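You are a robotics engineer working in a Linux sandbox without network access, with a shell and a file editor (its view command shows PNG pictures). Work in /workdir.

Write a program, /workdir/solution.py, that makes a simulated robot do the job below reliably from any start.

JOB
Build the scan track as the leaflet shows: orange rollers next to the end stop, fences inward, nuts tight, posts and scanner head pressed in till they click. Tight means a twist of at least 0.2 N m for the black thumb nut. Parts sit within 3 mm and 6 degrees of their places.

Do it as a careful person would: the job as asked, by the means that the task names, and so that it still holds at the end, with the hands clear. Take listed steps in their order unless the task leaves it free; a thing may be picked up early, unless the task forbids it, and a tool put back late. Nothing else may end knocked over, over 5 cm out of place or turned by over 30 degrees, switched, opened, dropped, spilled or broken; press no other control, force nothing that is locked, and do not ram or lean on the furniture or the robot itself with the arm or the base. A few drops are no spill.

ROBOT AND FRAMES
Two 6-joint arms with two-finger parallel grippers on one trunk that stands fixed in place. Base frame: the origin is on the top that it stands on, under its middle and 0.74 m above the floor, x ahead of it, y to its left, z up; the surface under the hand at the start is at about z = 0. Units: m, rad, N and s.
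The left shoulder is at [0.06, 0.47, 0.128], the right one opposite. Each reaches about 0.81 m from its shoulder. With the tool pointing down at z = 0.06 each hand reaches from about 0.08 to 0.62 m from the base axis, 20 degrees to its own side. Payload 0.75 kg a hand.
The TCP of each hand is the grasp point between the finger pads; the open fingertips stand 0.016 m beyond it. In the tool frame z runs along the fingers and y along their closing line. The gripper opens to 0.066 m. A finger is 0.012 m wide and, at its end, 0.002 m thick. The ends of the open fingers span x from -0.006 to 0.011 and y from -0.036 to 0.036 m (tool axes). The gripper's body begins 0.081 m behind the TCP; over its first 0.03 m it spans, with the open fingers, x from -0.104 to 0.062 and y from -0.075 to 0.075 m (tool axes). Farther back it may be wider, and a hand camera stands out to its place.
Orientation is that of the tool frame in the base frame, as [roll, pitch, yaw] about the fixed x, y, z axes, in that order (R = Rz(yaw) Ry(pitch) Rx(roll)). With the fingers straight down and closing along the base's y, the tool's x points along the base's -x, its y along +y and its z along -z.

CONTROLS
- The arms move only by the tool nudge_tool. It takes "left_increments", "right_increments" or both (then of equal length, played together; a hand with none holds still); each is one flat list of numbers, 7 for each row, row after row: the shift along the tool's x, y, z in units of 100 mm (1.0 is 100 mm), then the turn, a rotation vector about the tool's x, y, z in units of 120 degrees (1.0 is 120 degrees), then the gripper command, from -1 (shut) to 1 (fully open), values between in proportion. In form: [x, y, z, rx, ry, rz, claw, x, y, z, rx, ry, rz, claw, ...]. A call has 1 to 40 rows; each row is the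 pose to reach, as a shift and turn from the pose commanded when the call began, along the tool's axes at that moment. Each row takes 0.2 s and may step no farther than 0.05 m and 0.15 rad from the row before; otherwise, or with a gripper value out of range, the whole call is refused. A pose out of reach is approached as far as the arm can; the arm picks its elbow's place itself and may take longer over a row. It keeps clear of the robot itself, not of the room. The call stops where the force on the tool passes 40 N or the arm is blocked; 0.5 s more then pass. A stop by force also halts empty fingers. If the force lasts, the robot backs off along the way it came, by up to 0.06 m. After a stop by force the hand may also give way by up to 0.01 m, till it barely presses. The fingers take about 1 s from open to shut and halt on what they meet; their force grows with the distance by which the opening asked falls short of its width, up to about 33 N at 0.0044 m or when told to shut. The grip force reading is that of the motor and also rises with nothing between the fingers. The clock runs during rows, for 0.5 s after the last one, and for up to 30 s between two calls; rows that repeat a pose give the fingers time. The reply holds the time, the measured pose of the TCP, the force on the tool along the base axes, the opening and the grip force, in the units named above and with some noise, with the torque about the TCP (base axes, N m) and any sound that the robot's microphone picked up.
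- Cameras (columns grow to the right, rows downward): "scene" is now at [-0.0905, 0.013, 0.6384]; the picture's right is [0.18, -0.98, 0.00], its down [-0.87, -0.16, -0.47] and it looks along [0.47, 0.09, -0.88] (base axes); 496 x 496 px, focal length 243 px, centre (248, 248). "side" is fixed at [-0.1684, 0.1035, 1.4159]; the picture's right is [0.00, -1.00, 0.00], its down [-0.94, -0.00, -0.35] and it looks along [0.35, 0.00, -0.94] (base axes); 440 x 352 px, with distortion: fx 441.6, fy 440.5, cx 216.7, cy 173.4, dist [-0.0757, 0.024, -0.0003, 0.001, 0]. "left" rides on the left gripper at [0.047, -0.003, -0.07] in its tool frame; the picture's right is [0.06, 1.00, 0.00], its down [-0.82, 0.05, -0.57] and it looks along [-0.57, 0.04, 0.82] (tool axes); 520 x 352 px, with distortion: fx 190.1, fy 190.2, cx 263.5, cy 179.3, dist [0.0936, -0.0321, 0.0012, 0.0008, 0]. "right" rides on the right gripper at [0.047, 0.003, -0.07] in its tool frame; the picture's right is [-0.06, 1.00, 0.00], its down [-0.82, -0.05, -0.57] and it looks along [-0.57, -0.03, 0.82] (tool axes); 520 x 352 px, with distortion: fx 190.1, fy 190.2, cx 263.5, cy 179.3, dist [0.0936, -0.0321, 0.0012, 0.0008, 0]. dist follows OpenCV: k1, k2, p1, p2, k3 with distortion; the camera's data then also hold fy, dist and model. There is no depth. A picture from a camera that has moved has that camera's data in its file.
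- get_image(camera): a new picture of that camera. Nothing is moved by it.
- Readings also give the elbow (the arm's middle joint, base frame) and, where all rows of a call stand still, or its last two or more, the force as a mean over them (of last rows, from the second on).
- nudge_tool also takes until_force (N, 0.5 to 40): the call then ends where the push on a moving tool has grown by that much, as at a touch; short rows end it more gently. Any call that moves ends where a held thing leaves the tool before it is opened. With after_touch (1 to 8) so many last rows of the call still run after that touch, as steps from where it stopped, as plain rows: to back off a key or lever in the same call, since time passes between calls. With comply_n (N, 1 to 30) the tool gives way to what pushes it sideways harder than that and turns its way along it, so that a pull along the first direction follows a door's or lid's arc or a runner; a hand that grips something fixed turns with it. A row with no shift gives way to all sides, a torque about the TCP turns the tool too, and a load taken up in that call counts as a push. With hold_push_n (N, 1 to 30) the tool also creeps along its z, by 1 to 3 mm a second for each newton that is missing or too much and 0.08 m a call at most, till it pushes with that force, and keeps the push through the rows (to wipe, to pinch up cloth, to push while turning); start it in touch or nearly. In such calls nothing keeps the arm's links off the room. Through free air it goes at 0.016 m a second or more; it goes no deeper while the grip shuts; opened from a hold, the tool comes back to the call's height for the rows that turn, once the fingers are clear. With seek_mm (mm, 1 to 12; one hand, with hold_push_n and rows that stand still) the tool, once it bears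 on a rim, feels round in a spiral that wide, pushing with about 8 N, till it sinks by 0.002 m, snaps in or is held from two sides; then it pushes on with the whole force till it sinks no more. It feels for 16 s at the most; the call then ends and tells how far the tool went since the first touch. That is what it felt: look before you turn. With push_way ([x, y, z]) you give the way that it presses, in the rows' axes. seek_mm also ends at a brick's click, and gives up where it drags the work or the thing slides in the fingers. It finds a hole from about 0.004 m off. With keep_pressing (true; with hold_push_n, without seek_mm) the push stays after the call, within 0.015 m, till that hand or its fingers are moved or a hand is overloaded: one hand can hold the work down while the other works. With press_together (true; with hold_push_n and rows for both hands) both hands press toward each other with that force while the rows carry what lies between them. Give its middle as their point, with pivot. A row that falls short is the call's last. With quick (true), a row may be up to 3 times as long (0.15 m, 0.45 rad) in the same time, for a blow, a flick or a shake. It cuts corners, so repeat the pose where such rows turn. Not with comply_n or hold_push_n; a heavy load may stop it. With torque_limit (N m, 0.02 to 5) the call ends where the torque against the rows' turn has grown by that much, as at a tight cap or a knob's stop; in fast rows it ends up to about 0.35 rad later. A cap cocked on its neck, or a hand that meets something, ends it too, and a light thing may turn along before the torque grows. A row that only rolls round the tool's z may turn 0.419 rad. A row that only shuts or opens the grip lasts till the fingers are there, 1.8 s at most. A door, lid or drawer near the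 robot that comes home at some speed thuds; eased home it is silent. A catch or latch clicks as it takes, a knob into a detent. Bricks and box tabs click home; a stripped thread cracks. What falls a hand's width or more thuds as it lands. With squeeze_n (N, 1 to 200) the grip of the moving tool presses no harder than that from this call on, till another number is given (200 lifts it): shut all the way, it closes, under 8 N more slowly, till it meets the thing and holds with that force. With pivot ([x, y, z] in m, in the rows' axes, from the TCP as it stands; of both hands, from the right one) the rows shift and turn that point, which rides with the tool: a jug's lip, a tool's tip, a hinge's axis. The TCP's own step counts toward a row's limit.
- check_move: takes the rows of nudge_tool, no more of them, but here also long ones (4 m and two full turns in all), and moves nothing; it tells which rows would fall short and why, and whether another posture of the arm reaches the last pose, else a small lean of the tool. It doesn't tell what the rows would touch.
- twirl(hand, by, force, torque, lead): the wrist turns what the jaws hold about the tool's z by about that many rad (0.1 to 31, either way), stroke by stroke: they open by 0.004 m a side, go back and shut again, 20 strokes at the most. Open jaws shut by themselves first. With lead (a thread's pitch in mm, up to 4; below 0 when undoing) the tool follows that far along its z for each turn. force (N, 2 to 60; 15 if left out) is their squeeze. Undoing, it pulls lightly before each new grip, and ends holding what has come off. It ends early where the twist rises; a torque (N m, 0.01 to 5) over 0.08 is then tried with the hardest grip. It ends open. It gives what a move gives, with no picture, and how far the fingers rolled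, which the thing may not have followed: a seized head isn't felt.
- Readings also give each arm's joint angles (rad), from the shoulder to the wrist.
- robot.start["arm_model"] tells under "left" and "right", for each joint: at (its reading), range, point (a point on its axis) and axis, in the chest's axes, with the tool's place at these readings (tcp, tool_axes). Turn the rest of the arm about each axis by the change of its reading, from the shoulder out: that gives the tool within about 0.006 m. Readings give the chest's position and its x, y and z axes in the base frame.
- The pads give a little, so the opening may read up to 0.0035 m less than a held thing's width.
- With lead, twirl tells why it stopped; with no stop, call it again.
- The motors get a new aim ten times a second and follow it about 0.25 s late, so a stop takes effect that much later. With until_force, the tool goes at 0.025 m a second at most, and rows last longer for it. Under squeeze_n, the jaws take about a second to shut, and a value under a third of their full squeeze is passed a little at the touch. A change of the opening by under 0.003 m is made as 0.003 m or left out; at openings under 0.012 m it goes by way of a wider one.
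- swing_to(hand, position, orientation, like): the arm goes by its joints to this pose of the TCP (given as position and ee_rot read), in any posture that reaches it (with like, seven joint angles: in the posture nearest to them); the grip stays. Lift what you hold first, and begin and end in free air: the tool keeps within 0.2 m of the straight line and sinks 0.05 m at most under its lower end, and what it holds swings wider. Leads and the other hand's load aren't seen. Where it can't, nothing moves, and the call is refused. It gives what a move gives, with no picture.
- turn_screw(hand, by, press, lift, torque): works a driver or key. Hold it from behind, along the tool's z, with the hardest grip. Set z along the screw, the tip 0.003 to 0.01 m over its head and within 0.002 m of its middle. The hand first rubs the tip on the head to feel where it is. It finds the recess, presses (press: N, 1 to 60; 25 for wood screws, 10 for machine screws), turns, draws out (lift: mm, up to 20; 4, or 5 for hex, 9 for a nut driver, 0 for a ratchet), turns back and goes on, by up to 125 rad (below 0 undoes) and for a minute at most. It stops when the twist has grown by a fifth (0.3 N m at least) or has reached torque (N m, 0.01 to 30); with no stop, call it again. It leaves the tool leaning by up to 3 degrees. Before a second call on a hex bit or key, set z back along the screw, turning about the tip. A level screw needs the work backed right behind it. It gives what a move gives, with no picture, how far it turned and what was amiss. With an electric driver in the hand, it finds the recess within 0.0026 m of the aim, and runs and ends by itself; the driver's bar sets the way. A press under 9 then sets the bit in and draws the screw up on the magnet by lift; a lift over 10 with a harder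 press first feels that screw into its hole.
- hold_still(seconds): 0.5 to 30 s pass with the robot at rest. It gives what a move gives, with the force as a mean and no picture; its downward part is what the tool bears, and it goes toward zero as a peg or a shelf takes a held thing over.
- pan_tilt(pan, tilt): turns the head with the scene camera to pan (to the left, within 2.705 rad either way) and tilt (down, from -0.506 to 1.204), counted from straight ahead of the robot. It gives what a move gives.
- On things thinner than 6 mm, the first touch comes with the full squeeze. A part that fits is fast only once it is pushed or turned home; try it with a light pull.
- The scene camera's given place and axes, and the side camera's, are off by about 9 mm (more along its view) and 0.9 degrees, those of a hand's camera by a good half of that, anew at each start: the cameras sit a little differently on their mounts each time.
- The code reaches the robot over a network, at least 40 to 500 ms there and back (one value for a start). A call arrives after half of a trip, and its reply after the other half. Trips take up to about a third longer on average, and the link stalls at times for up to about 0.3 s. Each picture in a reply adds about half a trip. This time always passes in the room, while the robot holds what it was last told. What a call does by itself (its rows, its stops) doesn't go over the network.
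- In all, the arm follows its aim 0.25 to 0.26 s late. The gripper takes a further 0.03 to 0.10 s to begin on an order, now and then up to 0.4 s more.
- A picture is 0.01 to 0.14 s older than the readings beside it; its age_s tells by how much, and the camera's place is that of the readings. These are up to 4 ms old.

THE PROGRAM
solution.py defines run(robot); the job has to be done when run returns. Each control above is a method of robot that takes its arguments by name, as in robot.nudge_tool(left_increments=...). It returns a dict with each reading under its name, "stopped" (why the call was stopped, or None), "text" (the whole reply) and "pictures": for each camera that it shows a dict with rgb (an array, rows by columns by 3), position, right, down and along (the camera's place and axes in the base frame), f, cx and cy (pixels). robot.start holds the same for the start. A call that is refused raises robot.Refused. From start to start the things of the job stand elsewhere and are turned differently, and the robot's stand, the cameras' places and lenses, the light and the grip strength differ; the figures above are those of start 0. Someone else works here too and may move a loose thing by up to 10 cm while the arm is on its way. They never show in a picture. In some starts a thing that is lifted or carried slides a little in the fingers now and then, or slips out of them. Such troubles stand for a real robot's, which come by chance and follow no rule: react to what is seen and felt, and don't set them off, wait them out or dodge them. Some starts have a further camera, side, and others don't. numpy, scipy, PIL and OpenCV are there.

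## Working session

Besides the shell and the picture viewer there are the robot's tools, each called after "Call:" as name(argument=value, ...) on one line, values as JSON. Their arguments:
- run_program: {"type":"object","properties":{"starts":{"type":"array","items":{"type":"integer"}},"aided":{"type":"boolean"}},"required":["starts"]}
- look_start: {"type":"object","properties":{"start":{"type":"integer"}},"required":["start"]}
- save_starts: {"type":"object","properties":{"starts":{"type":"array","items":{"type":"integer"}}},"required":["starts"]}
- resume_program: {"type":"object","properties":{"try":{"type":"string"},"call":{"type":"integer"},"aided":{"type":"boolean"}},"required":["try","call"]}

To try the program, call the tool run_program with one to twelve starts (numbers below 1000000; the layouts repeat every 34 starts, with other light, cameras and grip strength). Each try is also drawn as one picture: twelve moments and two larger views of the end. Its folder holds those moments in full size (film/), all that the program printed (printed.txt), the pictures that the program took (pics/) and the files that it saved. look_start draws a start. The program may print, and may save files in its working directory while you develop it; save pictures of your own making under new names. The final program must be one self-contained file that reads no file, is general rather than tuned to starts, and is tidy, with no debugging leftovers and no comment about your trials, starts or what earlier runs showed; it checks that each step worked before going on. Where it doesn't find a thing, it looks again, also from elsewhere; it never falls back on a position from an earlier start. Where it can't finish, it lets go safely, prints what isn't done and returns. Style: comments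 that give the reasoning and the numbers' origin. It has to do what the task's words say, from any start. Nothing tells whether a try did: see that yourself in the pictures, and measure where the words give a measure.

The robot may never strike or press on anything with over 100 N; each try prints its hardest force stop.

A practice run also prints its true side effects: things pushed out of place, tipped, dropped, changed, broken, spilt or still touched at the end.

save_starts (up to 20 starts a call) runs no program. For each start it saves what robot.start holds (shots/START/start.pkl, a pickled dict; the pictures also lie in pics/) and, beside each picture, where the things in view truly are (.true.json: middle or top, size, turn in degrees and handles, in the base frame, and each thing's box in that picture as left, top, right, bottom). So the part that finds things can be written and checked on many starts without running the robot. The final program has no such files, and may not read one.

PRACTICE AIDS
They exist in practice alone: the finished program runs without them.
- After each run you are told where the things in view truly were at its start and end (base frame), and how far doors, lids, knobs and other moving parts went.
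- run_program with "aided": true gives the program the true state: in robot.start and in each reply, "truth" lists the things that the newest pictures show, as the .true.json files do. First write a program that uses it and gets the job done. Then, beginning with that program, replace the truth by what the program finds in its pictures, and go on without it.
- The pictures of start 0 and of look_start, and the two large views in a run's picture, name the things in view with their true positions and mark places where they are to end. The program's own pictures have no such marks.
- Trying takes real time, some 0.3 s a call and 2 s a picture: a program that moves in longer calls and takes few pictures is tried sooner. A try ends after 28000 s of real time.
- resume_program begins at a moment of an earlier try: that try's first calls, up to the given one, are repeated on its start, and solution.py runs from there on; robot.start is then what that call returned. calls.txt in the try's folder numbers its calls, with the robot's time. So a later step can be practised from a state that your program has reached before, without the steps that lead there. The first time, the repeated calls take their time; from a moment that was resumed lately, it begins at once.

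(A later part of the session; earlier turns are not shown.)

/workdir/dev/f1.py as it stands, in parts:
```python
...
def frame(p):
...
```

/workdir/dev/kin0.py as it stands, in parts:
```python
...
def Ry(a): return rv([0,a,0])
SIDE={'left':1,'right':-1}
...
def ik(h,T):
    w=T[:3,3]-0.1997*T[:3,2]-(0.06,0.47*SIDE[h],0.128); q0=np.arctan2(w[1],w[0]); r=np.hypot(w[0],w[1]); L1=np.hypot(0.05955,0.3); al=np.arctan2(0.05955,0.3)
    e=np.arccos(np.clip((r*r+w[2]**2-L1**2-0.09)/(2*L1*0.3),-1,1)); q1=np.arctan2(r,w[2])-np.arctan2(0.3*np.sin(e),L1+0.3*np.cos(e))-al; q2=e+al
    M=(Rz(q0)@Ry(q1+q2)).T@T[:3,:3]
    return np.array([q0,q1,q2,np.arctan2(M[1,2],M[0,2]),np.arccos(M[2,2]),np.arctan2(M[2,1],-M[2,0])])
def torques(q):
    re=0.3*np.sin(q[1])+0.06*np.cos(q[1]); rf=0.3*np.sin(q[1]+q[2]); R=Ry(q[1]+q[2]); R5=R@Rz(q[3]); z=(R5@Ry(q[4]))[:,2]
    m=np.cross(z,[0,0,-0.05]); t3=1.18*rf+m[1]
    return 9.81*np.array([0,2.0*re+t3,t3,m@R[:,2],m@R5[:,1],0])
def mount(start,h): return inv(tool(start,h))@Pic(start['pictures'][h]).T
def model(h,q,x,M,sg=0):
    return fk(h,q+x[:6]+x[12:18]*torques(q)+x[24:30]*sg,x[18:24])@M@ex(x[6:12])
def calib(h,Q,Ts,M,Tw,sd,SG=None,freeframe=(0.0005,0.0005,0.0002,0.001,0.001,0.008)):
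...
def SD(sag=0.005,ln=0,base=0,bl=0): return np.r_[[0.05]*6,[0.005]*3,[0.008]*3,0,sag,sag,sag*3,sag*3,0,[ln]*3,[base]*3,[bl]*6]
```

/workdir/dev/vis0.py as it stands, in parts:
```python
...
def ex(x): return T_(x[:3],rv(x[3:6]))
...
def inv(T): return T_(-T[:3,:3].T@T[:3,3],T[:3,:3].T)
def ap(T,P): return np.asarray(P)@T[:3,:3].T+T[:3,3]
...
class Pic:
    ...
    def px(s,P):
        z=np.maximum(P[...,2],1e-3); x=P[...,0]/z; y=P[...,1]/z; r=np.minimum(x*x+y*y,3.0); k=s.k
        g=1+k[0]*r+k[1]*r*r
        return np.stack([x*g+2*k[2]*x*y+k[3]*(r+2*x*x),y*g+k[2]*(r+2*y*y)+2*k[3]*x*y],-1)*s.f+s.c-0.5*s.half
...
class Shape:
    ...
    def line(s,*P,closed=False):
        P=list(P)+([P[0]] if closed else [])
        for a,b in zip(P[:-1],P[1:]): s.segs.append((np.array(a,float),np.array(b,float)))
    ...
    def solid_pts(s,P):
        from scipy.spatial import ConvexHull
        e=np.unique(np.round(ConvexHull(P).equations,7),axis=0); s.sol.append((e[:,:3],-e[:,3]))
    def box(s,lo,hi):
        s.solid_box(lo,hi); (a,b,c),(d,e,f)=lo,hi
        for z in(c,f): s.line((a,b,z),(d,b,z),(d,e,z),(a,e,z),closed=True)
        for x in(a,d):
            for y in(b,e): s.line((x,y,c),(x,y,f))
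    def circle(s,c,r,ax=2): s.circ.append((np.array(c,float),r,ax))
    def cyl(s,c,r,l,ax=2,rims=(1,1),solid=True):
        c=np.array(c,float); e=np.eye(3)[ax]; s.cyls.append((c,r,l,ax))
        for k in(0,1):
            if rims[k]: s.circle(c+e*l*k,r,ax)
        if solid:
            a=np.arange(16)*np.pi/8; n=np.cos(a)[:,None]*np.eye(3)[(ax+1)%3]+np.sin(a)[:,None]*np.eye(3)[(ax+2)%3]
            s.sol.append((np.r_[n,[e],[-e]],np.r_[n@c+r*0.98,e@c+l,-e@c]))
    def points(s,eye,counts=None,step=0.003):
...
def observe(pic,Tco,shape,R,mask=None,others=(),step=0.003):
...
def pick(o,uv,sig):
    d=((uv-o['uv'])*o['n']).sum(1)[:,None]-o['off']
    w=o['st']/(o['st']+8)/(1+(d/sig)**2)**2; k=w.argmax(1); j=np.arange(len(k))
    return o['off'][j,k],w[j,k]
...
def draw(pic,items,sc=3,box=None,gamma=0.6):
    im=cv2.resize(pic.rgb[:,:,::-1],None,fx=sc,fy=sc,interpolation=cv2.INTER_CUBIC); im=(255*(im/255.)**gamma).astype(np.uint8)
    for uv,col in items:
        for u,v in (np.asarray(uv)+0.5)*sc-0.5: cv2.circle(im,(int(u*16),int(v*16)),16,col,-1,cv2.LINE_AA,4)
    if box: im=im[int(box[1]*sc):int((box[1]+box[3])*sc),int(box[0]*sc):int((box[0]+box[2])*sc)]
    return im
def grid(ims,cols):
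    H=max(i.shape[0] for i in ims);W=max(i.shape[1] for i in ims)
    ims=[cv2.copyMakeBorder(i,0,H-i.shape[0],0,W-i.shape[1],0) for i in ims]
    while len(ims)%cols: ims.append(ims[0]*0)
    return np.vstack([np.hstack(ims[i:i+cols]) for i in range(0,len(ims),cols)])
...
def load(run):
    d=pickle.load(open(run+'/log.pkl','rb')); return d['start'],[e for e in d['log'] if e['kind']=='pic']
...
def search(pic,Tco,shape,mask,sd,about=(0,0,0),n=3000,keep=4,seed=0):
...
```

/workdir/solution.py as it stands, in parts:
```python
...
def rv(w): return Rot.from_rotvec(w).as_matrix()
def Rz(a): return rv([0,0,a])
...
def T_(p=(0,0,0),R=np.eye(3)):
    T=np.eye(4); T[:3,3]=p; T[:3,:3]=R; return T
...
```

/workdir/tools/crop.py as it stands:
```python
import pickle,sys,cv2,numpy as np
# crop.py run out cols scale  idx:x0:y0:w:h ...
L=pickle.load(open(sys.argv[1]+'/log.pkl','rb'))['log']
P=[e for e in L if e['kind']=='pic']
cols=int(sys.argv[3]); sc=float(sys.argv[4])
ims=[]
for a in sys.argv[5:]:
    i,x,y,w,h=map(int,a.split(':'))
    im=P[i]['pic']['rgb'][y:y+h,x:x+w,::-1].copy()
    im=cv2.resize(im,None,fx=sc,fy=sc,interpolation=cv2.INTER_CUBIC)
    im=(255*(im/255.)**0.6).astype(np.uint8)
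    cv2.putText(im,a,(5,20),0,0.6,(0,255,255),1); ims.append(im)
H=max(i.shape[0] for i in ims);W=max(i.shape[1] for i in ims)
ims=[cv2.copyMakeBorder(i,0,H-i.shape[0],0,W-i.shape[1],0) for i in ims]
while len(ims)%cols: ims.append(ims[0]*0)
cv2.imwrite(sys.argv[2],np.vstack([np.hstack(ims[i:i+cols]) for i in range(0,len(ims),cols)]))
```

```bash
cd /workdir; cat > dev/k4.py <<'E'
from kin0 import *
import os
par,_=pickle.load(open('dev/Ts2.pkl','rb')); sh=frame(par)
def fmask(pics):
    med=np.median([p.rgb for p in pics],0).astype(np.uint8); g=med.max(2); m=(g<0.55*np.percentile(g,85))&(med[...,2].astype(int)-med[...,0]<10); m[:110]=0
    return cv2.dilate(cv2.morphologyEx(m.astype(np.uint8),cv2.MORPH_OPEN,np.ones((3,3))),np.ones((9,9)))>0
if __name__=='__main__':
  out={}
  for s in(5,8,16):
    st,P=load(f'runs/006_start{s}'); F=st['truth'][0]; Tw=T_(F['centre'][:2]+[0],Rz(np.radians(F['yaw'])))
    for h in SIDE:
        pics=[Pic(e['pic']) for e in P if e['c']==h]; mask=fmask(pics); M=mount(st,h); Q=[ik(h,p.T@inv(M)) for p in pics]
        R=[search(p,inv(p.T)@Tw,sh,mask,[0.007]*3+[0.05]*3) for p in pics]; k=np.argsort([-r[1] for r in R])[:12]
        x=calib(h,[Q[i] for i in k],[R[i][0] for i in k],M,Tw,SD())
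        R=[fit(p,inv(model(h,q,x,M))@Tw@ex(x[30:]),sh,mask,sched=((5,2),(3,1),(3,0.7),(3,0.7))) for p,q in zip(pics,Q)]
        print(s,h,np.round([r[1] for r in R],2))
        out[s,h]=(Q,[r[0] for r in R],M,Tw)
  pickle.dump(out,open('dev/cal.pkl','wb'))
E
python3 dev/k4.py | grep -v -e '^off' -e rms; cat > dev/k5.py <<'E'
from kin0 import *
D=pickle.load(open('dev/cal.pkl','rb'))
for (s,h),(Q,Ts,M,Tw) in D.items():
    print('==',s,h)
    SG=np.sign(np.diff(np.r_[[Q[0]],Q],axis=0))
    calib(h,Q,Ts,M,Tw,SD(sag=0))
    calib(h,Q,Ts,M,Tw,SD(sag=0.005,base=0.004))
    calib(h,Q,Ts,M,Tw,SD(sag=0.005,base=0.004,ln=0.002,bl=0.003),SG)
E
python3 dev/k5.py
```

```text
5 left [0.5  0.5  0.54 0.5  0.46 0.5  0.5  0.51 0.48 0.47 0.48 0.45 0.47 0.5  0.54 0.54 0.47 0.5  0.47 0.5  0.49 0.46]
5 right [0.49 0.45 0.43 0.43 0.49 0.47 0.47 0.49 0.47 0.45 0.41 0.5  0.46 0.43 0.47 0.42 0.45 0.47 0.48 0.47 0.47 0.47]
8 left [0.53 0.54 0.5  0.51 0.54 0.55 0.51 0.5  0.51 0.52 0.51 0.54 0.52 0.48 0.5  0.48 0.5  0.5  0.48 0.53 0.52 0.49]
8 right [0.5  0.5  0.46 0.53 0.57 0.54 0.57 0.53 0.55 0.58 0.58 0.54 0.51 0.53 0.52 0.49 0.54 0.53 0.51 0.54 0.5  0.51]
16 left [0.5  0.49 0.48 0.56 0.47 0.49 0.48 0.5  0.53 0.51 0.47 0.48 0.5  0.55 0.51 0.56 0.49 0.53 0.5  0.51 0.51 0.52]
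16 right [0.48 0.51 0.52 0.51 0.5  0.5  0.45 0.52 0.51 0.51 0.43 0.49 0.47 0.48 0.45 0.48 0.49 0.46 0.48 0.49 0.46 0.46]
== 5 left
off [-1.44 -0.12 -0.37  3.59 -0.   -0.15] cam [-1.33 -1.3  -3.12] [-0.11  0.    0.01] sag [0. 0. 0. 0.] len [0. 0. 0. 0. 0. 0.] bl [0. 0. 0. 0. 0. 0.] fr [-0.58 -0.31  5.91] [ 0.26 -0.04 -0.26] 
   rms [1.08 0.77 0.62 0.19 0.13 0.08]
off [-1.27 -0.4  -0.43  3.57  0.1  -0.08] cam [-1.22 -0.86 -3.94] [-0.11  0.01  0.01] sag [ 0.01  0.05  0.57 -0.  ] len [ 0.    0.    0.   -0.18 -2.57 -7.8 ] bl [0. 0. 0. 0. 0. 0.] fr [-0.04  0.    0.01] [ 0.27 -0.04 -0.15] 
   rms [0.94 0.79 0.54 0.15 0.13 0.07]
off [-1.28 -0.29 -0.63  3.6   0.1  -0.08] cam [-1.23 -0.85 -3.98] [-0.1   0.01  0.01] sag [-0.    0.09  0.68  0.05] len [ 0.08  0.25 -0.44 -0.1  -2.73 -7.81] bl [ 0.    0.01  0.    0.04  0.03 -0.01] fr [-0.04  0.    0.01] [ 0.27 -0.02 -0.15] 
   rms [0.96 0.78 0.54 0.15 0.11 0.06]
== 5 right
off [ 0.27  0.31 -0.16  3.33 -3.18 -0.65] cam [-3.17  3.37 -9.45] [0.06 0.13 0.1 ] sag [0. 0. 0. 0.] len [0. 0. 0. 0. 0. 0.] bl [0. 0. 0. 0. 0. 0.] fr [-9.08  0.86  0.08] [-0.07 -0.35  1.15] 
   rms [0.67 0.72 0.5  0.11 0.1  0.06]
off [-0.49  0.3  -0.44  3.36 -3.17 -0.64] cam [-3.17  3.66 -9.91] [0.05 0.14 0.1 ] sag [-0.01  0.04 -0.25 -0.19] len [ 0.    0.    0.   -7.93 -6.06 -2.6 ] bl [0. 0. 0. 0. 0. 0.] fr [-0.08  0.09  0.01] [-0.   -0.13  0.38] 
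   rms [0.69 0.71 0.5  0.1  0.1  0.07]
off [-0.51  0.34 -0.47  3.35 -3.2  -0.68] cam [-3.17  3.09 -8.87] [0.05 0.13 0.1 ] sag [-0.03  0.07 -0.33 -0.19] len [ 0.27  1.03  1.23 -9.05 -7.79 -2.65] bl [-0.02  0.02 -0.01 -0.01 -0.    0.03] fr [-0.09  0.09  0.01] [ 0.02 -0.12  0.37] 
   rms [0.62 0.71 0.48 0.1  0.1  0.07]
== 8 left
off [ 0.46  0.07  0.53 -1.66 -1.4  -2.96] cam [-3.93 -1.42  3.97] [-0.14  0.09  0.01] sag [0. 0. 0. 0.] len [0. 0. 0. 0. 0. 0.] bl [0. 0. 0. 0. 0. 0.] fr [0.75 0.33 0.23] [-0.22  0.32 -0.56] 
   rms [0.45 0.57 0.23 0.09 0.08 0.05]
off [ 0.69 -0.17  0.33 -1.66 -1.34 -2.98] cam [-3.89 -0.78  2.87] [-0.16  0.09  0.01] sag [-0.    0.03 -0.39 -0.24] len [ 0.    0.    0.   -2.68  0.63 -4.65] bl [0. 0. 0. 0. 0. 0.] fr [0.01 0.04 0.01] [-0.08  0.03 -0.31] 
   rms [0.42 0.59 0.21 0.08 0.08 0.05]
off [ 0.69 -0.18  0.59 -1.65 -1.34 -2.93] cam [-3.89 -1.03  3.35] [-0.16  0.09  0.01] sag [-0.   -0.05 -0.47 -0.16] len [-0.04  0.14  0.51 -2.96  1.19 -4.47] bl [ 0.    0.02  0.02 -0.01  0.01 -0.05] fr [0.02 0.04 0.01] [-0.06  0.03 -0.32] 
   rms [0.42 0.59 0.21 0.08 0.07 0.05]
== 8 right
off [-1.02  0.12  0.15  4.8  -1.32 -2.62] cam [ 1.89 -2.93 -7.74] [-0.3  -0.23 -0.26] sag [0. 0. 0. 0.] len [0. 0. 0. 0. 0. 0.] bl [0. 0. 0. 0. 0. 0.] fr [-5.44  0.35  0.34] [-0.04 -0.49  0.07] 
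   rms [0.5  0.55 0.39 0.09 0.11 0.06]
off [-1.08 -0.   -0.18  4.81 -1.28 -2.59] cam [ 1.9  -2.6  -8.24] [-0.31 -0.22 -0.25] sag [ 0.    0.06 -0.16  0.38] len [ 0.    0.    0.   -1.63 -5.68 -2.68] bl [0. 0. 0. 0. 0. 0.] fr [-0.07  0.02  0.01] [ 0.04 -0.32 -0.01] 
   rms [0.51 0.54 0.33 0.08 0.1  0.05]
off [-1.08  0.01 -0.76  4.79 -1.3  -2.59] cam [ 1.91 -2.47 -8.4 ] [-0.32 -0.22 -0.25] sag [-0.    0.24 -0.21  0.35] len [ 0.04 -0.15  0.07 -1.65 -5.55 -2.5 ] bl [-0.03  0.   -0.05 -0.03 -0.02 -0.01] fr [-0.07  0.02  0.01] [ 0.05 -0.34 -0.  ] 
   rms [0.46 0.48 0.34 0.08 0.1  0.05]
== 16 left
off [-0.96  0.58  0.05  2.77 -0.25 -2.25] cam [ 2.23 -3.5   0.17] [-0.11  0.14  0.01] sag [0. 0. 0. 0.] len [0. 0. 0. 0. 0. 0.] bl [0. 0. 0. 0. 0. 0.] fr [-0.84 -0.69  0.55] [-0.63 -0.11 -0.15] 
   rms [0.72 0.76 0.45 0.14 0.1  0.06]
off [-0.86  0.39 -0.62  2.79 -0.17 -2.21] cam [ 2.24 -2.84 -1.  ] [-0.13  0.14  0.01] sag [-0.    0.19 -0.08 -0.35] len [ 0.    0.    0.    0.3  -1.54 -3.32] bl [0. 0. 0. 0. 0. 0.] fr [-0.02 -0.    0.01] [-0.53 -0.2  -0.08] 
   rms [0.65 0.74 0.42 0.12 0.1  0.06]
off [-0.86  0.19 -0.5   2.77 -0.18 -2.16] cam [ 2.23 -3.   -0.67] [-0.14  0.14  0.02] sag [ 0.02  0.18 -0.19 -0.21] len [ 0.01 -0.29  0.84 -0.09 -1.05 -2.93] bl [-0.   -0.03  0.03 -0.01  0.01 -0.06] fr [-0.02  0.    0.01] [-0.52 -0.23 -0.07] 
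   rms [0.65 0.67 0.46 0.13 0.09 0.06]
== 16 right
off [ 1.06  0.76 -0.06 -4.47  1.01  1.28] cam [ 3.47 -1.71  7.77] [0.18 0.04 0.04] sag [0. 0. 0. 0.] len [0. 0. 0. 0. 0. 0.] bl [0. 0. 0. 0. 0. 0.] fr [ 4.21 -0.6   0.29] [-0.43  0.01 -0.29] 
   rms [1.06 0.61 0.49 0.12 0.17 0.08]
off [ 1.24  0.14 -0.01 -4.54  1.15  1.26] cam [ 3.36 -1.16  6.44] [0.15 0.04 0.04] sag [0.02 0.07 0.48 0.05] len [ 0.    0.    0.    3.18  5.68 -4.36] bl [0. 0. 0. 0. 0. 0.] fr [ 0.07 -0.05  0.01] [-0.37  0.06 -0.13] 
   rms [1.01 0.61 0.37 0.1  0.16 0.07]
off [ 1.23 -0.15  0.15 -4.55  1.1   1.22] cam [ 3.35 -1.2   6.57] [0.15 0.04 0.04] sag [0.05 0.04 0.54 0.26] len [-0.14 -0.57  0.81  3.06  5.41 -4.01] bl [ 0.   -0.02  0.01  0.02  0.03  0.04] fr [ 0.07 -0.05  0.01] [-0.37  0.06 -0.13] 
   rms [1.02 0.62 0.31 0.09 0.16 0.07]
```

```bash
cd /workdir; cat > dev/k6.py <<'E'
from kin0 import *
D=pickle.load(open('dev/cal.pkl','rb'))
G=dict(off=[0.05]*6,cam=[0.005]*3+[0.008]*3,base=[0.005]*3,tilt=[0.008]*2,sag=[0.005,0.005,0.015,0.015],ln=[0.002]*3,gain=[0.01]*6,bl=[0.003]*6,lat=[0.002]*4,tw=[0.005]*4,ecc=[0.005]*12,blg=[0.005]*4)
def mod(h,q,x,M,sg):
    t=torques(q); q=q+x['off']+np.r_[0,x['sag'],0]*t+x['gain']*(q-[0,0,1.3,0,1.5,0])+x['bl']*sg+x['ecc'][:6]*np.sin(q)+x['ecc'][6:]*np.cos(q)+np.r_[0,x['blg'],0]*np.tanh(t/0.05); dl=x['ln']; la=x['lat']; tw=x['tw']
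    T=T_(np.array((0.06,0.47*SIDE[h],0.128))+x['base'],rv([*x['tilt'],0])@Rz(q[0]))@T_((la[0],la[1],0),rv([tw[0],0,0])@Ry(q[1]))@T_((0.05955+dl[0],0,0.3+dl[1]),rv([tw[1],0,tw[2]])@Ry(q[2]))@T_((0,0,0.3+dl[2]),Rz(q[3]))@T_((la[2],la[3],0),rv([tw[3],0,0])@Ry(q[4])@Rz(q[5]))@T_((0,0,0.1997))
    return T@M@ex(x['cam'])
def cal(h,Q,Ts,M,Tw,use,SG):
    def full(y):
        x={k:np.zeros(len(v)) for k,v in G.items()}; i=0
        for k in use: x[k]=y[i:i+len(G[k])]*G[k]; i+=len(G[k])
        return x
    def res(y):
        x=full(y); r=[]
        for q,T,sg in zip(Q,Ts,SG):
            d=lg(inv(Tw)@mod(h,q,x,M,sg)@T); r.append(np.r_[d[:3]*1e3,np.degrees(d[3:])*2.5]/0.3)
        return np.r_[np.ravel(r),y]
    s=least_squares(res,np.zeros(sum(len(G[k]) for k in use)),method='lm'); return full(s.x),s.fun[:6*len(Q)].reshape(-1,6)*0.3/[1,1,1,2.5,2.5,2.5]
if __name__=='__main__':
 for extra in([],['tilt'],['tilt','sag'],['tilt','ln'],['tilt','gain'],['tilt','bl'],['tilt','lat'],['tilt','tw'],['tilt','ecc'],['tilt','blg']):
    R=[];X=[]
    for (s,h),(Q,Ts,M,Tw) in D.items():
        x,r=cal(h,Q,Ts,M,Tw,['off','cam','base']+extra,np.sign(np.diff(np.r_[[Q[0]],Q],axis=0))); R.append(r)
        if extra: X.append(x[extra[-1]]*1e3)
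    print(extra,np.sqrt((np.concatenate(R)**2).mean(0)),np.array([np.sqrt((r[:,:3]**2).sum(1).mean()) for r in R]))
    if X and len(X[0])<7: print('    ',' '.join(str(np.round(a,1)) for a in X))
E
python3 dev/k6.py
```

```text
[] [0.34 0.31 0.45 0.24 0.13 0.06] [0.7  0.6  0.35 0.58 0.75 0.76]
['tilt'] [0.29 0.24 0.36 0.14 0.07 0.06] [0.58 0.61 0.32 0.56 0.42 0.59]
     [4.5 8.4] [ 3.  -0.3] [-3.1 -3.3] [ 4.9 -0.4] [ 4.2 -9.4] [-6.6 -4.5]
['tilt', 'sag'] [0.27 0.24 0.34 0.14 0.07 0.06] [0.55 0.58 0.31 0.49 0.41 0.57]
     [-0.1  1.8 -6.3 -7.1] [-0.3 -4.4 -1.9  2. ] [ 0.1  0.6 -2.7 -3. ] [ 0.3 -0.2  3.8  8.4] [ 0.1  1.9  0.2 -3.4] [ 0.2  0.2  1.4 -3.2]
['tilt', 'ln'] [0.27 0.25 0.35 0.14 0.07 0.06] [0.57 0.61 0.28 0.53 0.37 0.57]
     [0.  0.  0.5] [0.  0.  0.5] [0.1 0.6 0.6] [-0.   0.1 -0.7] [-0.  -0.3  0.7] [-0.1 -0.6  0.3]
['tilt', 'gain'] [0.26 0.24 0.33 0.14 0.07 0.06] [0.56 0.58 0.26 0.5  0.41 0.52]
     [ 2.4  1.2  0.9  0.5 -0.1  0.2] [1.  2.6 3.  1.7 3.2 0.2] [ 0.1  2.2  2.6  1.3  2.3 -0.2] [-1.   0.  -1.4 -0.3 -3.   0.1] [ 1.5  0.8  0.2 -0.9 -0.2  0. ] [-2.5  1.9  2.8  1.5  4.2  0.2]
['tilt', 'bl'] [0.29 0.23 0.34 0.14 0.07 0.06] [0.58 0.6  0.31 0.49 0.42 0.56]
     [ 0.2  0.2  0.2  0.2  0.1 -0.2] [ 0.   0.2  0.  -0.1  0.2  0.8] [ 0.   0.2  0.2 -0.1  0.1 -0.4] [-0.1 -0.2 -0.8 -0.1 -0.8  0.9] [ 0.2 -0.   0.1 -0.1  0.1 -0.5] [-0.1 -0.3 -0.2 -0.   0.2  0.3]
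['tilt', 'lat'] [0.24 0.23 0.33 0.14 0.07 0.06] [0.52 0.58 0.32 0.4  0.39 0.54]
     [ 0.9  0.6  0.5 -0.3] [-0.4 -0.5 -0.7  0.7] [-0.  -0.   0.1  0.1] [-0.9  1.3 -0.1  0.6] [ 0.9  0.3  0.3 -0.3] [-1.7 -0.1 -0.7  0.6]
['tilt', 'tw'] [0.26 0.23 0.35 0.14 0.07 0.06] [0.56 0.56 0.32 0.48 0.41 0.58]
     [-1.3 -0.4 -1.  -0.5] [ 3.2  1.5 -1.3  1.9] [ 1.   0.2 -1.2  0.4] [-1.9 -0.  -2.9  1.3] [-0.7 -0.3 -0.7  0.3] [0.2 0.2 2.4 0.1]
['tilt', 'ecc'] [0.25 0.21 0.3  0.14 0.07 0.06] [0.55 0.46 0.25 0.48 0.37 0.49]
['tilt', 'blg'] [0.28 0.24 0.36 0.14 0.07 0.06] [0.58 0.59 0.32 0.53 0.42 0.58]
     [-0.1 -0.1 -0.3 -0.4] [ 0.  -0.   0.1 -0.8] [-0.   0.1 -0.2 -0.3] [-0.   0.  -0.4  0.5] [ 0.2  0.  -0.1 -0.3] [ 0.  -0.   0.2 -2.3]
```

```bash
cd /workdir
cat > dev/m1.py <<'E'
from k6 import *
from k4 import fmask
par,TsL=pickle.load(open('dev/Ts2.pkl','rb')); sh=frame(par)
keep=[i for i in range(len(pics)) if i not in(7,14)]
ML=mount(st,'left'); QL=[ik('left',p.T@inv(ML)) for p in pics]
use=['off','cam','base','tilt']
xl,r=cal('left',[QL[i] for i in keep],[TsL[i] for i in keep],ML,Tw,use,np.zeros((30,6))); print(np.abs(r).mean(0))
st5,P5=load('runs/005_start0'); pr=[Pic(e['pic']) for e in P5]; MR=mount(st5,'right')
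mr=fmask(pr[16:45]); fr=pr[16:24]; QR=[ik('right',p.T@inv(MR)) for p in fr]
R=[search(p,inv(p.T)@Tw,sh,mr,[0.008]*3+[0.05]*3,n=8000) for p in fr]; print([round(r[1],2) for r in R])
k=[i for i in range(8) if R[i][1]>0.45]
xr,r=cal('right',[QR[i] for i in k],[R[i][0] for i in k],MR,Tw,use,np.zeros((30,6))); print(np.abs(r).mean(0),{k:xr[k]*1e3 for k in use})
C=[]
for e,p in zip(P5[:51],pr):
    h=e['c']; M,x=(ML,xl) if h=='left' else (MR,xr); C.append(mod(h,ik(h,p.T@inv(M)),x,M,0))
pickle.dump(dict(C=C,ml=mask,mr=mr,camL=ML@ex(xl['cam']),camR=MR@ex(xr['cam'])),open('dev/C5.pkl','wb'))
E
python3 dev/m1.py; cat > dev/m2.py <<'E'
from vis0 import *
np.set_printoptions(suppress=True,linewidth=200,precision=2)
st5,P5=load('runs/005_start0'); pr=[Pic(e['pic']) for e in P5]; D=pickle.load(open('dev/C5.pkl','rb')); C=D['C']; MK=[D['ml'] if e['c']=='left' else D['mr'] for e in P5]
def measure(mk,par,To,idx,free=None,sched=((8,4),(6,3),(5,2),(4,1.5),(3,1),(3,0.7),(3,0.7),(3,0.7)),others=()):
    free=free or list(par); n=len(free); Cs=[C[i] for i in idx]; acc=np.zeros((len(idx),6))
    for R,sig in sched:
      for _ in range(2):
        sh=mk(par); shs=[mk({**par,k:par[k]+0.01}) for k in free]; N=n+3+6*len(idx); H=np.zeros((N,N)); g=np.zeros(N); ws=[]
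        for j,i in enumerate(idx):
            pic=pr[i]; T=ex(acc[j])@inv(Cs[j])@To; o=observe(pic,T,sh,R,MK[i],[(T@inv(To)@A,b) for A,b in others],step=0.002)
            if o is None: ws.append(0); continue
            Pc=ap(T,o['P']); uv=pic.px(Pc); off,w=pick(o,uv,sig); r=-off; ws.append(w.mean())
            G=np.stack([((pic.px(Pc+e*1e-5)-uv)*o['n']).sum(1)/1e-5 for e in np.eye(3)],1); Go=G@T[:3,:3]
            Js=[((s2.points(o['eye'],o['C'])[0][o['i']]-o['P'])*Go).sum(1)/0.01 for s2 in shs]
            J=np.c_[np.array(Js).T,Go[:,:2],np.cross(o['P'],Go)[:,2],G,np.cross(Pc,G)]; ix=np.r_[np.arange(n+3),n+3+6*j+np.arange(6)]
            H[np.ix_(ix,ix)]+=J.T@(J*w[:,None]); g[ix]+=J.T@(w*r)
        pw=np.tile([1/0.0002**2]*3+[1/0.0006**2]*3,len(idx))*(1 if sig<1.6 else 10); H+=np.diag(np.r_[np.full(n,0.3),1e4,1e4,30,pw]); g[n+3:]+=pw*acc.ravel(); x=-np.linalg.solve(H,g)
        par={**par,**{k:par[k]+x[i] for i,k in enumerate(free)}}; To=To@ex([x[n],x[n+1],0,0,0,x[n+2]]); acc+=x[n+3:].reshape(-1,6)
    print({k:round(float(par[k]),1) for k in free},To[:3,3]*1e3,np.degrees(np.arctan2(To[1,0],To[0,0])).round(1),'w',np.round(ws,2))
    sh=mk(par); ims=[]
    for j,i in enumerate(idx):
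        o=observe(pr[i],ex(acc[j])@inv(Cs[j])@To,sh,2,MK[i],step=0.003)
        if o is None: continue
        lo=np.maximum(o['uv'].min(0)-8,0); wh=o['uv'].max(0)+8-lo; sc=min(5,390/wh[0],300/wh[1]); ims.append(draw(pr[i],[(o['uv'],(255,0,255))],sc,(*lo,*wh)))
    return par,To,ims
def mm(p): return {k:v/1000 for k,v in p.items()}
def roller(p):
    q=mm(p); s=Shape(); s.cyl((-q['lb'],0,q['z']),q['r'],2*q['lb'],0); s.cyl((-q['la'],0,q['z']),q['ra'],2*q['la'],0); return s
def rail(p):
    q=mm(p); s=Shape(); s.box((-q['L'],-q['w'],0),(q['L'],q['w'],q['t']))
    for g in(1,-1): s.circle((g*q['xh'],q['yh'],q['t']),q['rh'])
    pts=[(-q['f0'],q['t']),(-q['f0'],q['z1']),(-q['f1'],q['H']),(q['f1'],q['H']),(q['f0'],q['z1']),(q['f0'],q['t'])]
    for y in(q['y0'],q['y1']): s.line(*[(x,y,z) for x,z in pts])
    for x,z in pts: s.line((x,q['y0'],z),(x,q['y1'],z))
    s.solid_pts([(x,y,z) for x,z in pts for y in(q['y0'],q['y1'])]); return s
def stop(p):
    q=mm(p); s=Shape(); s.box((-q['t'],-q['w'],0),(q['t'],q['w'],q['H']))
    for g in(1,-1): s.box((-q['tt'],g*q['w'],q['z0']),(q['tt'],g*q['wt'],q['z1']))
    return s
def beam(p):
    q=mm(p); s=Shape(); s.box((-q['L'],-q['w'],0),(q['L'],q['w'],q['t']))
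    for g in(1,-1): s.circle((g*q['xh'],0,q['t']),q['rh'])
    s.cyl((0,0,q['t']),q['ro'],q['H']-q['t']); s.circle((0,0,q['H']),q['ri']); return s
def nut(p):
    q=mm(p); s=Shape(); s.cyl((0,0,0),q['r'],q['H']); s.circle((0,0,q['H']),q['ri']); return s
def stand(p):
    q=mm(p); s=Shape(); s.box((-q['w'],-q['L'],0),(q['w'],q['L'],q['t']))
    for g in(1,-1): s.cyl((0,g*q['yp'],q['t']),q['rp'],q['zs']-q['t']); s.cyl((0,g*q['yp'],q['zs']),q['rq'],q['zt']-q['zs'],rims=(0,1))
    s.cyl((0,0,q['h0']),q['rh'],q['h1']-q['h0']); s.circle((0,0,q['h2']),q['rg']); return s
Tp=lambda x,y,a:T_((x,y,0),Rz(np.radians(a)))
if __name__=='__main__':
    I=[]
    p,T,im=measure(roller,dict(lb=60,la=74.5,r=14,ra=4,z=24),Tp(0.414,0.44,90),[4,5,6,7],sched=((4,2),(3,1),(3,0.7),(3,0.7))); I+=im[:2]
    p,T,im=measure(rail,dict(L=165,w=12,t=4,xh=120,yh=0,rh=4,f0=88,f1=70,z1=10,H=30,y0=8,y1=12),Tp(0.482,0.134,-87),[11,12,13,14,15]); I+=im[:3]
    p,T,im=measure(stop,dict(t=10,w=62,H=66,tt=3,wt=74.5,z0=0.5,z1=36),Tp(0.573,-0.184,-1),[30,33,36,37,40,41,42]); I+=[im[0],im[5],im[6]]
    p,T,im=measure(beam,dict(L=122,w=16,t=10,xh=106,rh=5,ro=12,ri=8,H=16),Tp(0.406,-0.198,-84),[29,30,31,32,33,37,39,42]); I+=[im[1],im[4]]
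    p,T,im=measure(nut,dict(r=13,H=13,ri=3.5),Tp(0.205,-0.135,0),[24,25,26,27]); I+=im[1:3]
    p,T,im=measure(stand,dict(w=20,L=75,t=18,yp=58,rp=7,zs=130,rq=4,zt=145,h0=19,h1=50,h2=52,rh=18,rg=7),Tp(0.47,-0.19,0),[29,30,33,34,35,36,37,39],sched=((12,6),(10,5),(8,4),(6,3),(5,2),(4,1.5),(3,1),(3,0.7),(3,0.7))); I+=im[1:]
    cv2.imwrite('view/a.png',grid(I,5))
E
python3 dev/m2.py
```

```text
[0.11 0.09 0.17 0.05 0.04 0.03]
[0.57, 0.49, 0.48, 0.49, 0.36, 0.56, 0.56, 0.52]
[0.1  0.31 0.22 0.05 0.06 0.06] {'off': array([  38.53,   17.9 ,  -17.66, -125.59,   19.93,  -41.35]), 'cam': array([ 1.64,  2.57, -9.89, -0.09,  1.08, -0.77]), 'base': array([ 0.53,  3.96, -7.98]), 'tilt': array([ -6.09, -13.56])}
{'lb': 60.8, 'la': 74.6, 'r': 14.0, 'ra': 3.4, 'z': 22.6} [414.61 440.42   0.  ] 89.9 w [0.53 0.14 0.1  0.12]
{'L': 165.6, 'w': 12.1, 't': 0.1, 'xh': 120.7, 'yh': 0.0, 'rh': 4.5, 'f0': 85.3, 'f1': 70.1, 'z1': 8.9, 'H': 24.3, 'y0': 12.1, 'y1': 12.1} [482.07 133.83   0.  ] -86.7 w [0.46 0.48 0.5  0.52 0.53]
{'t': 9.5, 'w': 61.0, 'H': 61.8, 'tt': 3.0, 'wt': 73.9, 'z0': -2.5, 'z1': 34.1} [ 573.34 -184.82    0.  ] -0.5 w [0.42 0.43 0.55 0.07 0.42 0.39 0.43]
{'L': 122.2, 'w': 15.8, 't': 10.0, 'xh': 106.6, 'rh': 5.5, 'ro': 12.7, 'ri': 8.7, 'H': 17.7} [ 406.32 -198.76    0.  ] -84.5 w [0.37 0.34 0.46 0.38 0.26 0.08 0.48 0.52]
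{'r': 12.8, 'H': 7.6, 'ri': 3.9} [ 206.13 -132.62    0.  ] -0.1 w [0.39 0.47 0.45 0.49]
{'w': 21.8, 'L': 70.6, 't': 18.6, 'yp': 53.1, 'rp': 7.9, 'zs': 132.2, 'rq': 3.1, 'zt': 147.9, 'h0': 17.9, 'h1': 49.5, 'h2': 53.8, 'rh': 13.2, 'rg': 7.3} [ 468.67 -187.93    0.  ] -0.4 w [0.29 0.3  0.29 0.14 0.22 0.28 0.07 0.14]
```

View /workdir/view/a.png

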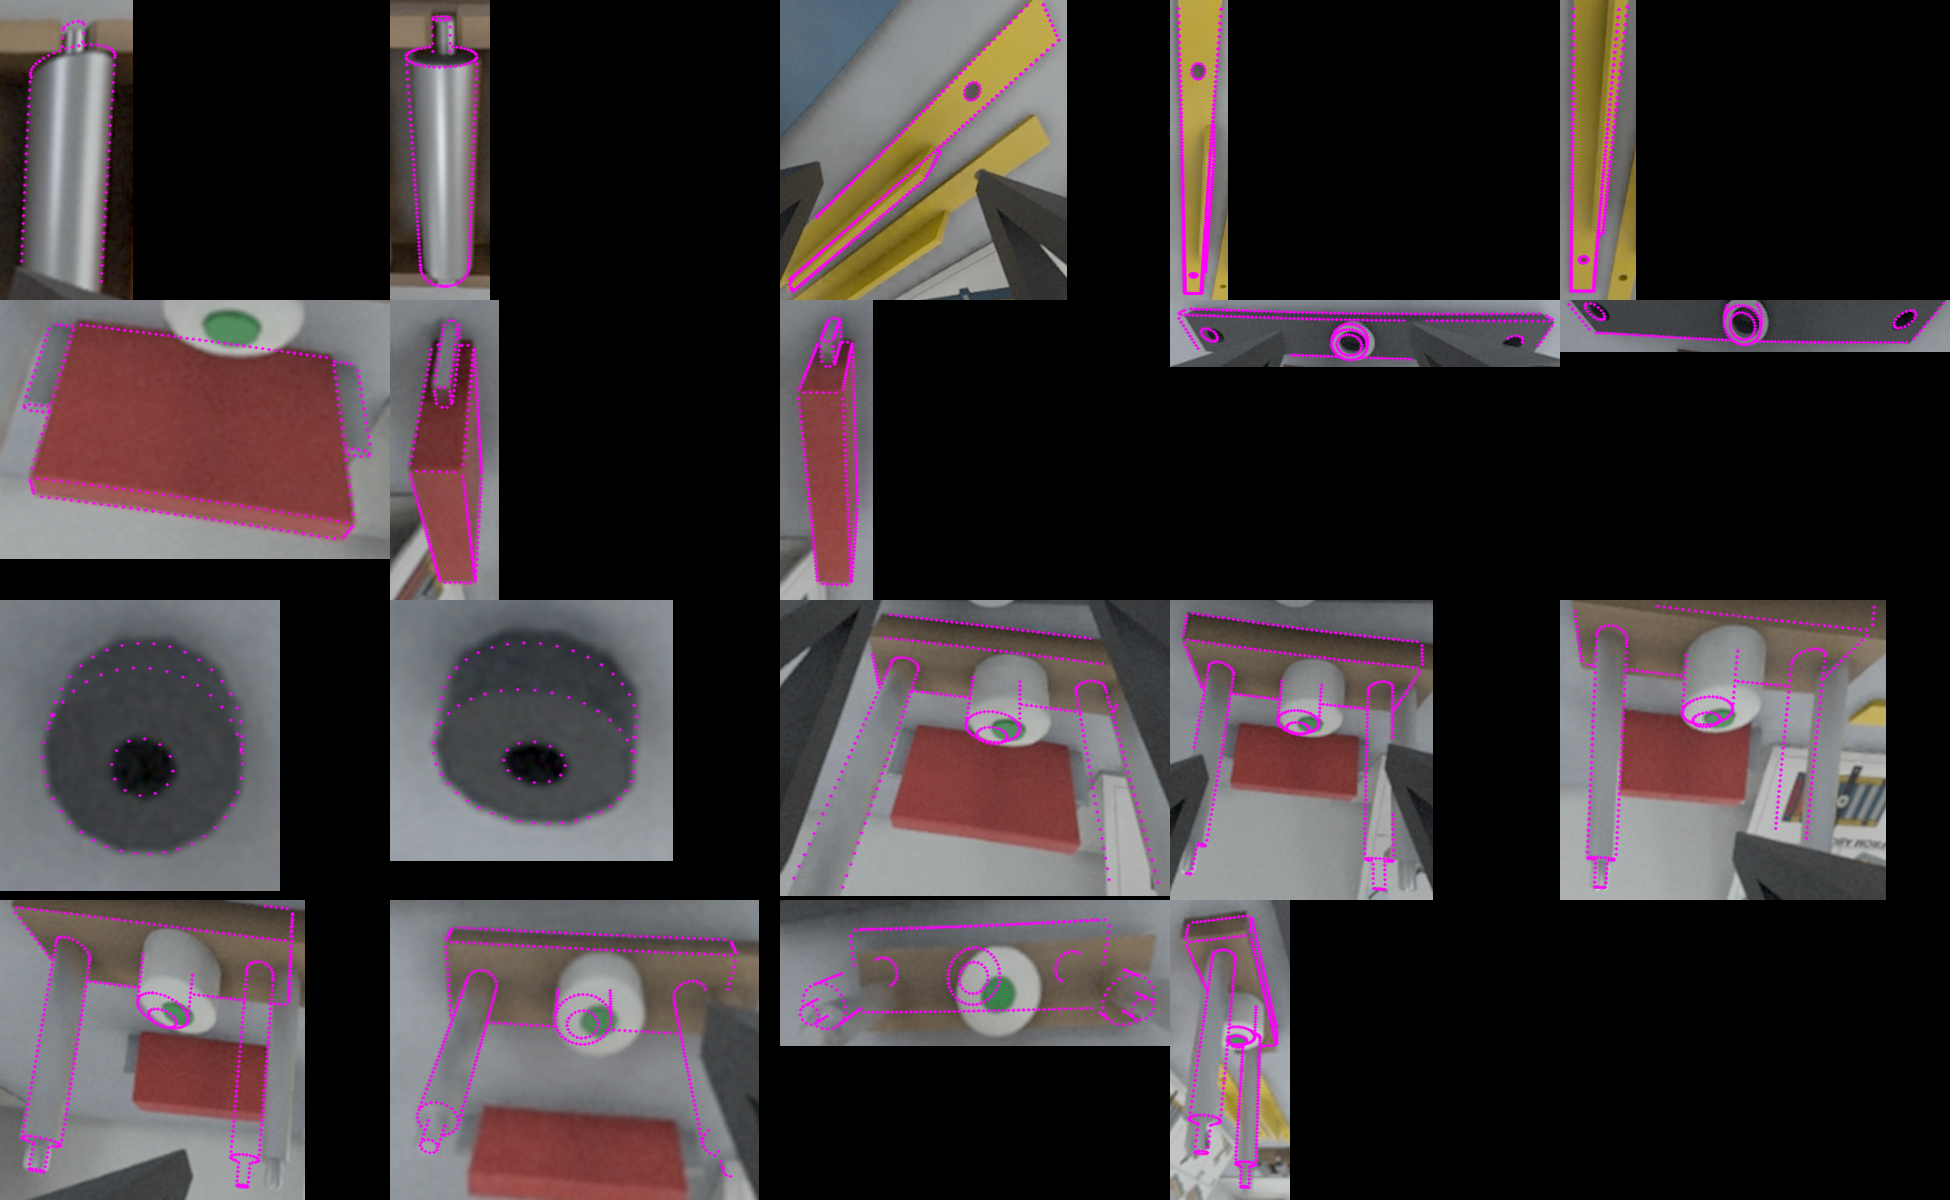

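```bash
cd /workdir; sed -i 's/def measure(mk,par,To,idx,free=None,/def measure(mk,par,To,idx,fix=(),free=None,/; s/free=free or list(par);/free=[k for k in par if k not in fix];/; s/\[1\/0.0002\*\*2\]\*3+\[1\/0.0006\*\*2\]\*3,len(idx))\*(1 if sig<1.6 else 10)/[1\/0.001**2]*3+[1\/0.001**2]*3,len(idx))/' dev/m2.py
cat > dev/m3.py <<'E'
from m2 import *
I=[]; Z=T_((0,0,-0.004)); S=((5,2),(4,1.5),(3,1),(3,0.7),(2,0.6),(2,0.5))
p,T,im=measure(roller,dict(lb=61,la=74.5,r=14,ra=4,z=23),Tp(0.416,0.44,90),[4,5,6,7],fix=('r','z'),sched=S); I+=im[1:3]
p,T,im=measure(rail,dict(L=165,w=12,t=4,xh=120,yh=0,rh=4.3,f0=85,f1=70,z1=10,H=30,y0=8,y1=12),T_((0,0,-0.003))@Tp(0.482,0.134,-86.7),[11,12,13,14,15],fix=('L','w','H','y1','yh'),sched=S); I+=im[:3]
p,T,im=measure(stop,dict(t=10,w=61.5,H=66,tt=3,wt=74.5,z0=1,z1=38),Z@Tp(0.5733,-0.1848,-0.5),[30,33,36,40,41,42],fix=('t','H','wt'),sched=S); I+=[im[0],im[4]]
p,T,im=measure(beam,dict(L=122,w=16,t=10,xh=106,rh=5.3,ro=12.5,ri=8.5,H=16),T_((0,0,-0.001))@Tp(0.4063,-0.1988,-84.5),[29,30,31,32,33,39,42],fix=('L','w','H'),sched=S); I+=[im[1],im[6]]
p,T,im=measure(nut,dict(r=13,H=13,ri=3.8),T_((0,0,-0.005))@Tp(0.2055,-0.1335,0),[24,25,26,27],fix=('H',),sched=S); I+=im[1:2]
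p,T,im=measure(stand,dict(w=22,L=76,t=20,yp=60,rp=7.5,zs=134,rq=4.5,zt=150,h0=20,h1=52,h2=54,rh=19,rg=8),T_((0,0,-0.002))@Tp(0.469,-0.181,-0.4),[29,30,33,34,35,36,39],sched=((8,4),(6,3))+S); I+=im[1:6]
cv2.imwrite('view/a.png',grid(I,5))
E
python3 dev/m3.py; python3 tools/crop.py runs/005_start0 view/b.png 4 5 34:205:120:70:70 35:75:100:70:70 37:175:85:90:70 35:160:10:90:80 12:240:110:70:70 11:240:100:80:70 41:205:150:70:80 8:215:110:80:70
```

```text
{'lb': 61.7, 'la': 75.3, 'ra': 2.8} [416.09 439.93   0.  ] 90.0 w [0.48 0.34 0.22 0.41]
{'t': 5.4, 'xh': 120.3, 'rh': 4.5, 'f0': 84.9, 'f1': 69.8, 'z1': 4.7, 'y0': 6.1} [481.98 134.26  -3.  ] -86.7 w [0.46 0.51 0.6  0.48 0.46]
{'w': 61.2, 'tt': 3.0, 'z0': 1.5, 'z1': 38.1} [ 574.13 -184.52   -4.  ] -1.0 w [0.43 0.41 0.39 0.29 0.28 0.29]
{'t': 10.3, 'xh': 106.5, 'rh': 5.6, 'ro': 12.6, 'ri': 7.9} [ 406.63 -198.41   -1.  ] -84.6 w [0.31 0.28 0.44 0.37 0.28 0.39 0.49]
{'r': 12.6, 'ri': 3.9} [ 206.11 -132.72   -5.  ] 0.0 w [0.43 0.39 0.45 0.47]
{'w': 22.0, 'L': 79.7, 't': 19.2, 'yp': 61.9, 'rp': 8.0, 'zs': 134.0, 'rq': 4.8, 'zt': 150.0, 'h0': 19.4, 'h1': 47.0, 'h2': 50.5, 'rh': 21.0, 'rg': 8.5} [ 471.   -180.19   -2.  ] -0.4 w [0.45 0.47 0.41 0.33 0.37 0.44 0.35]
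```

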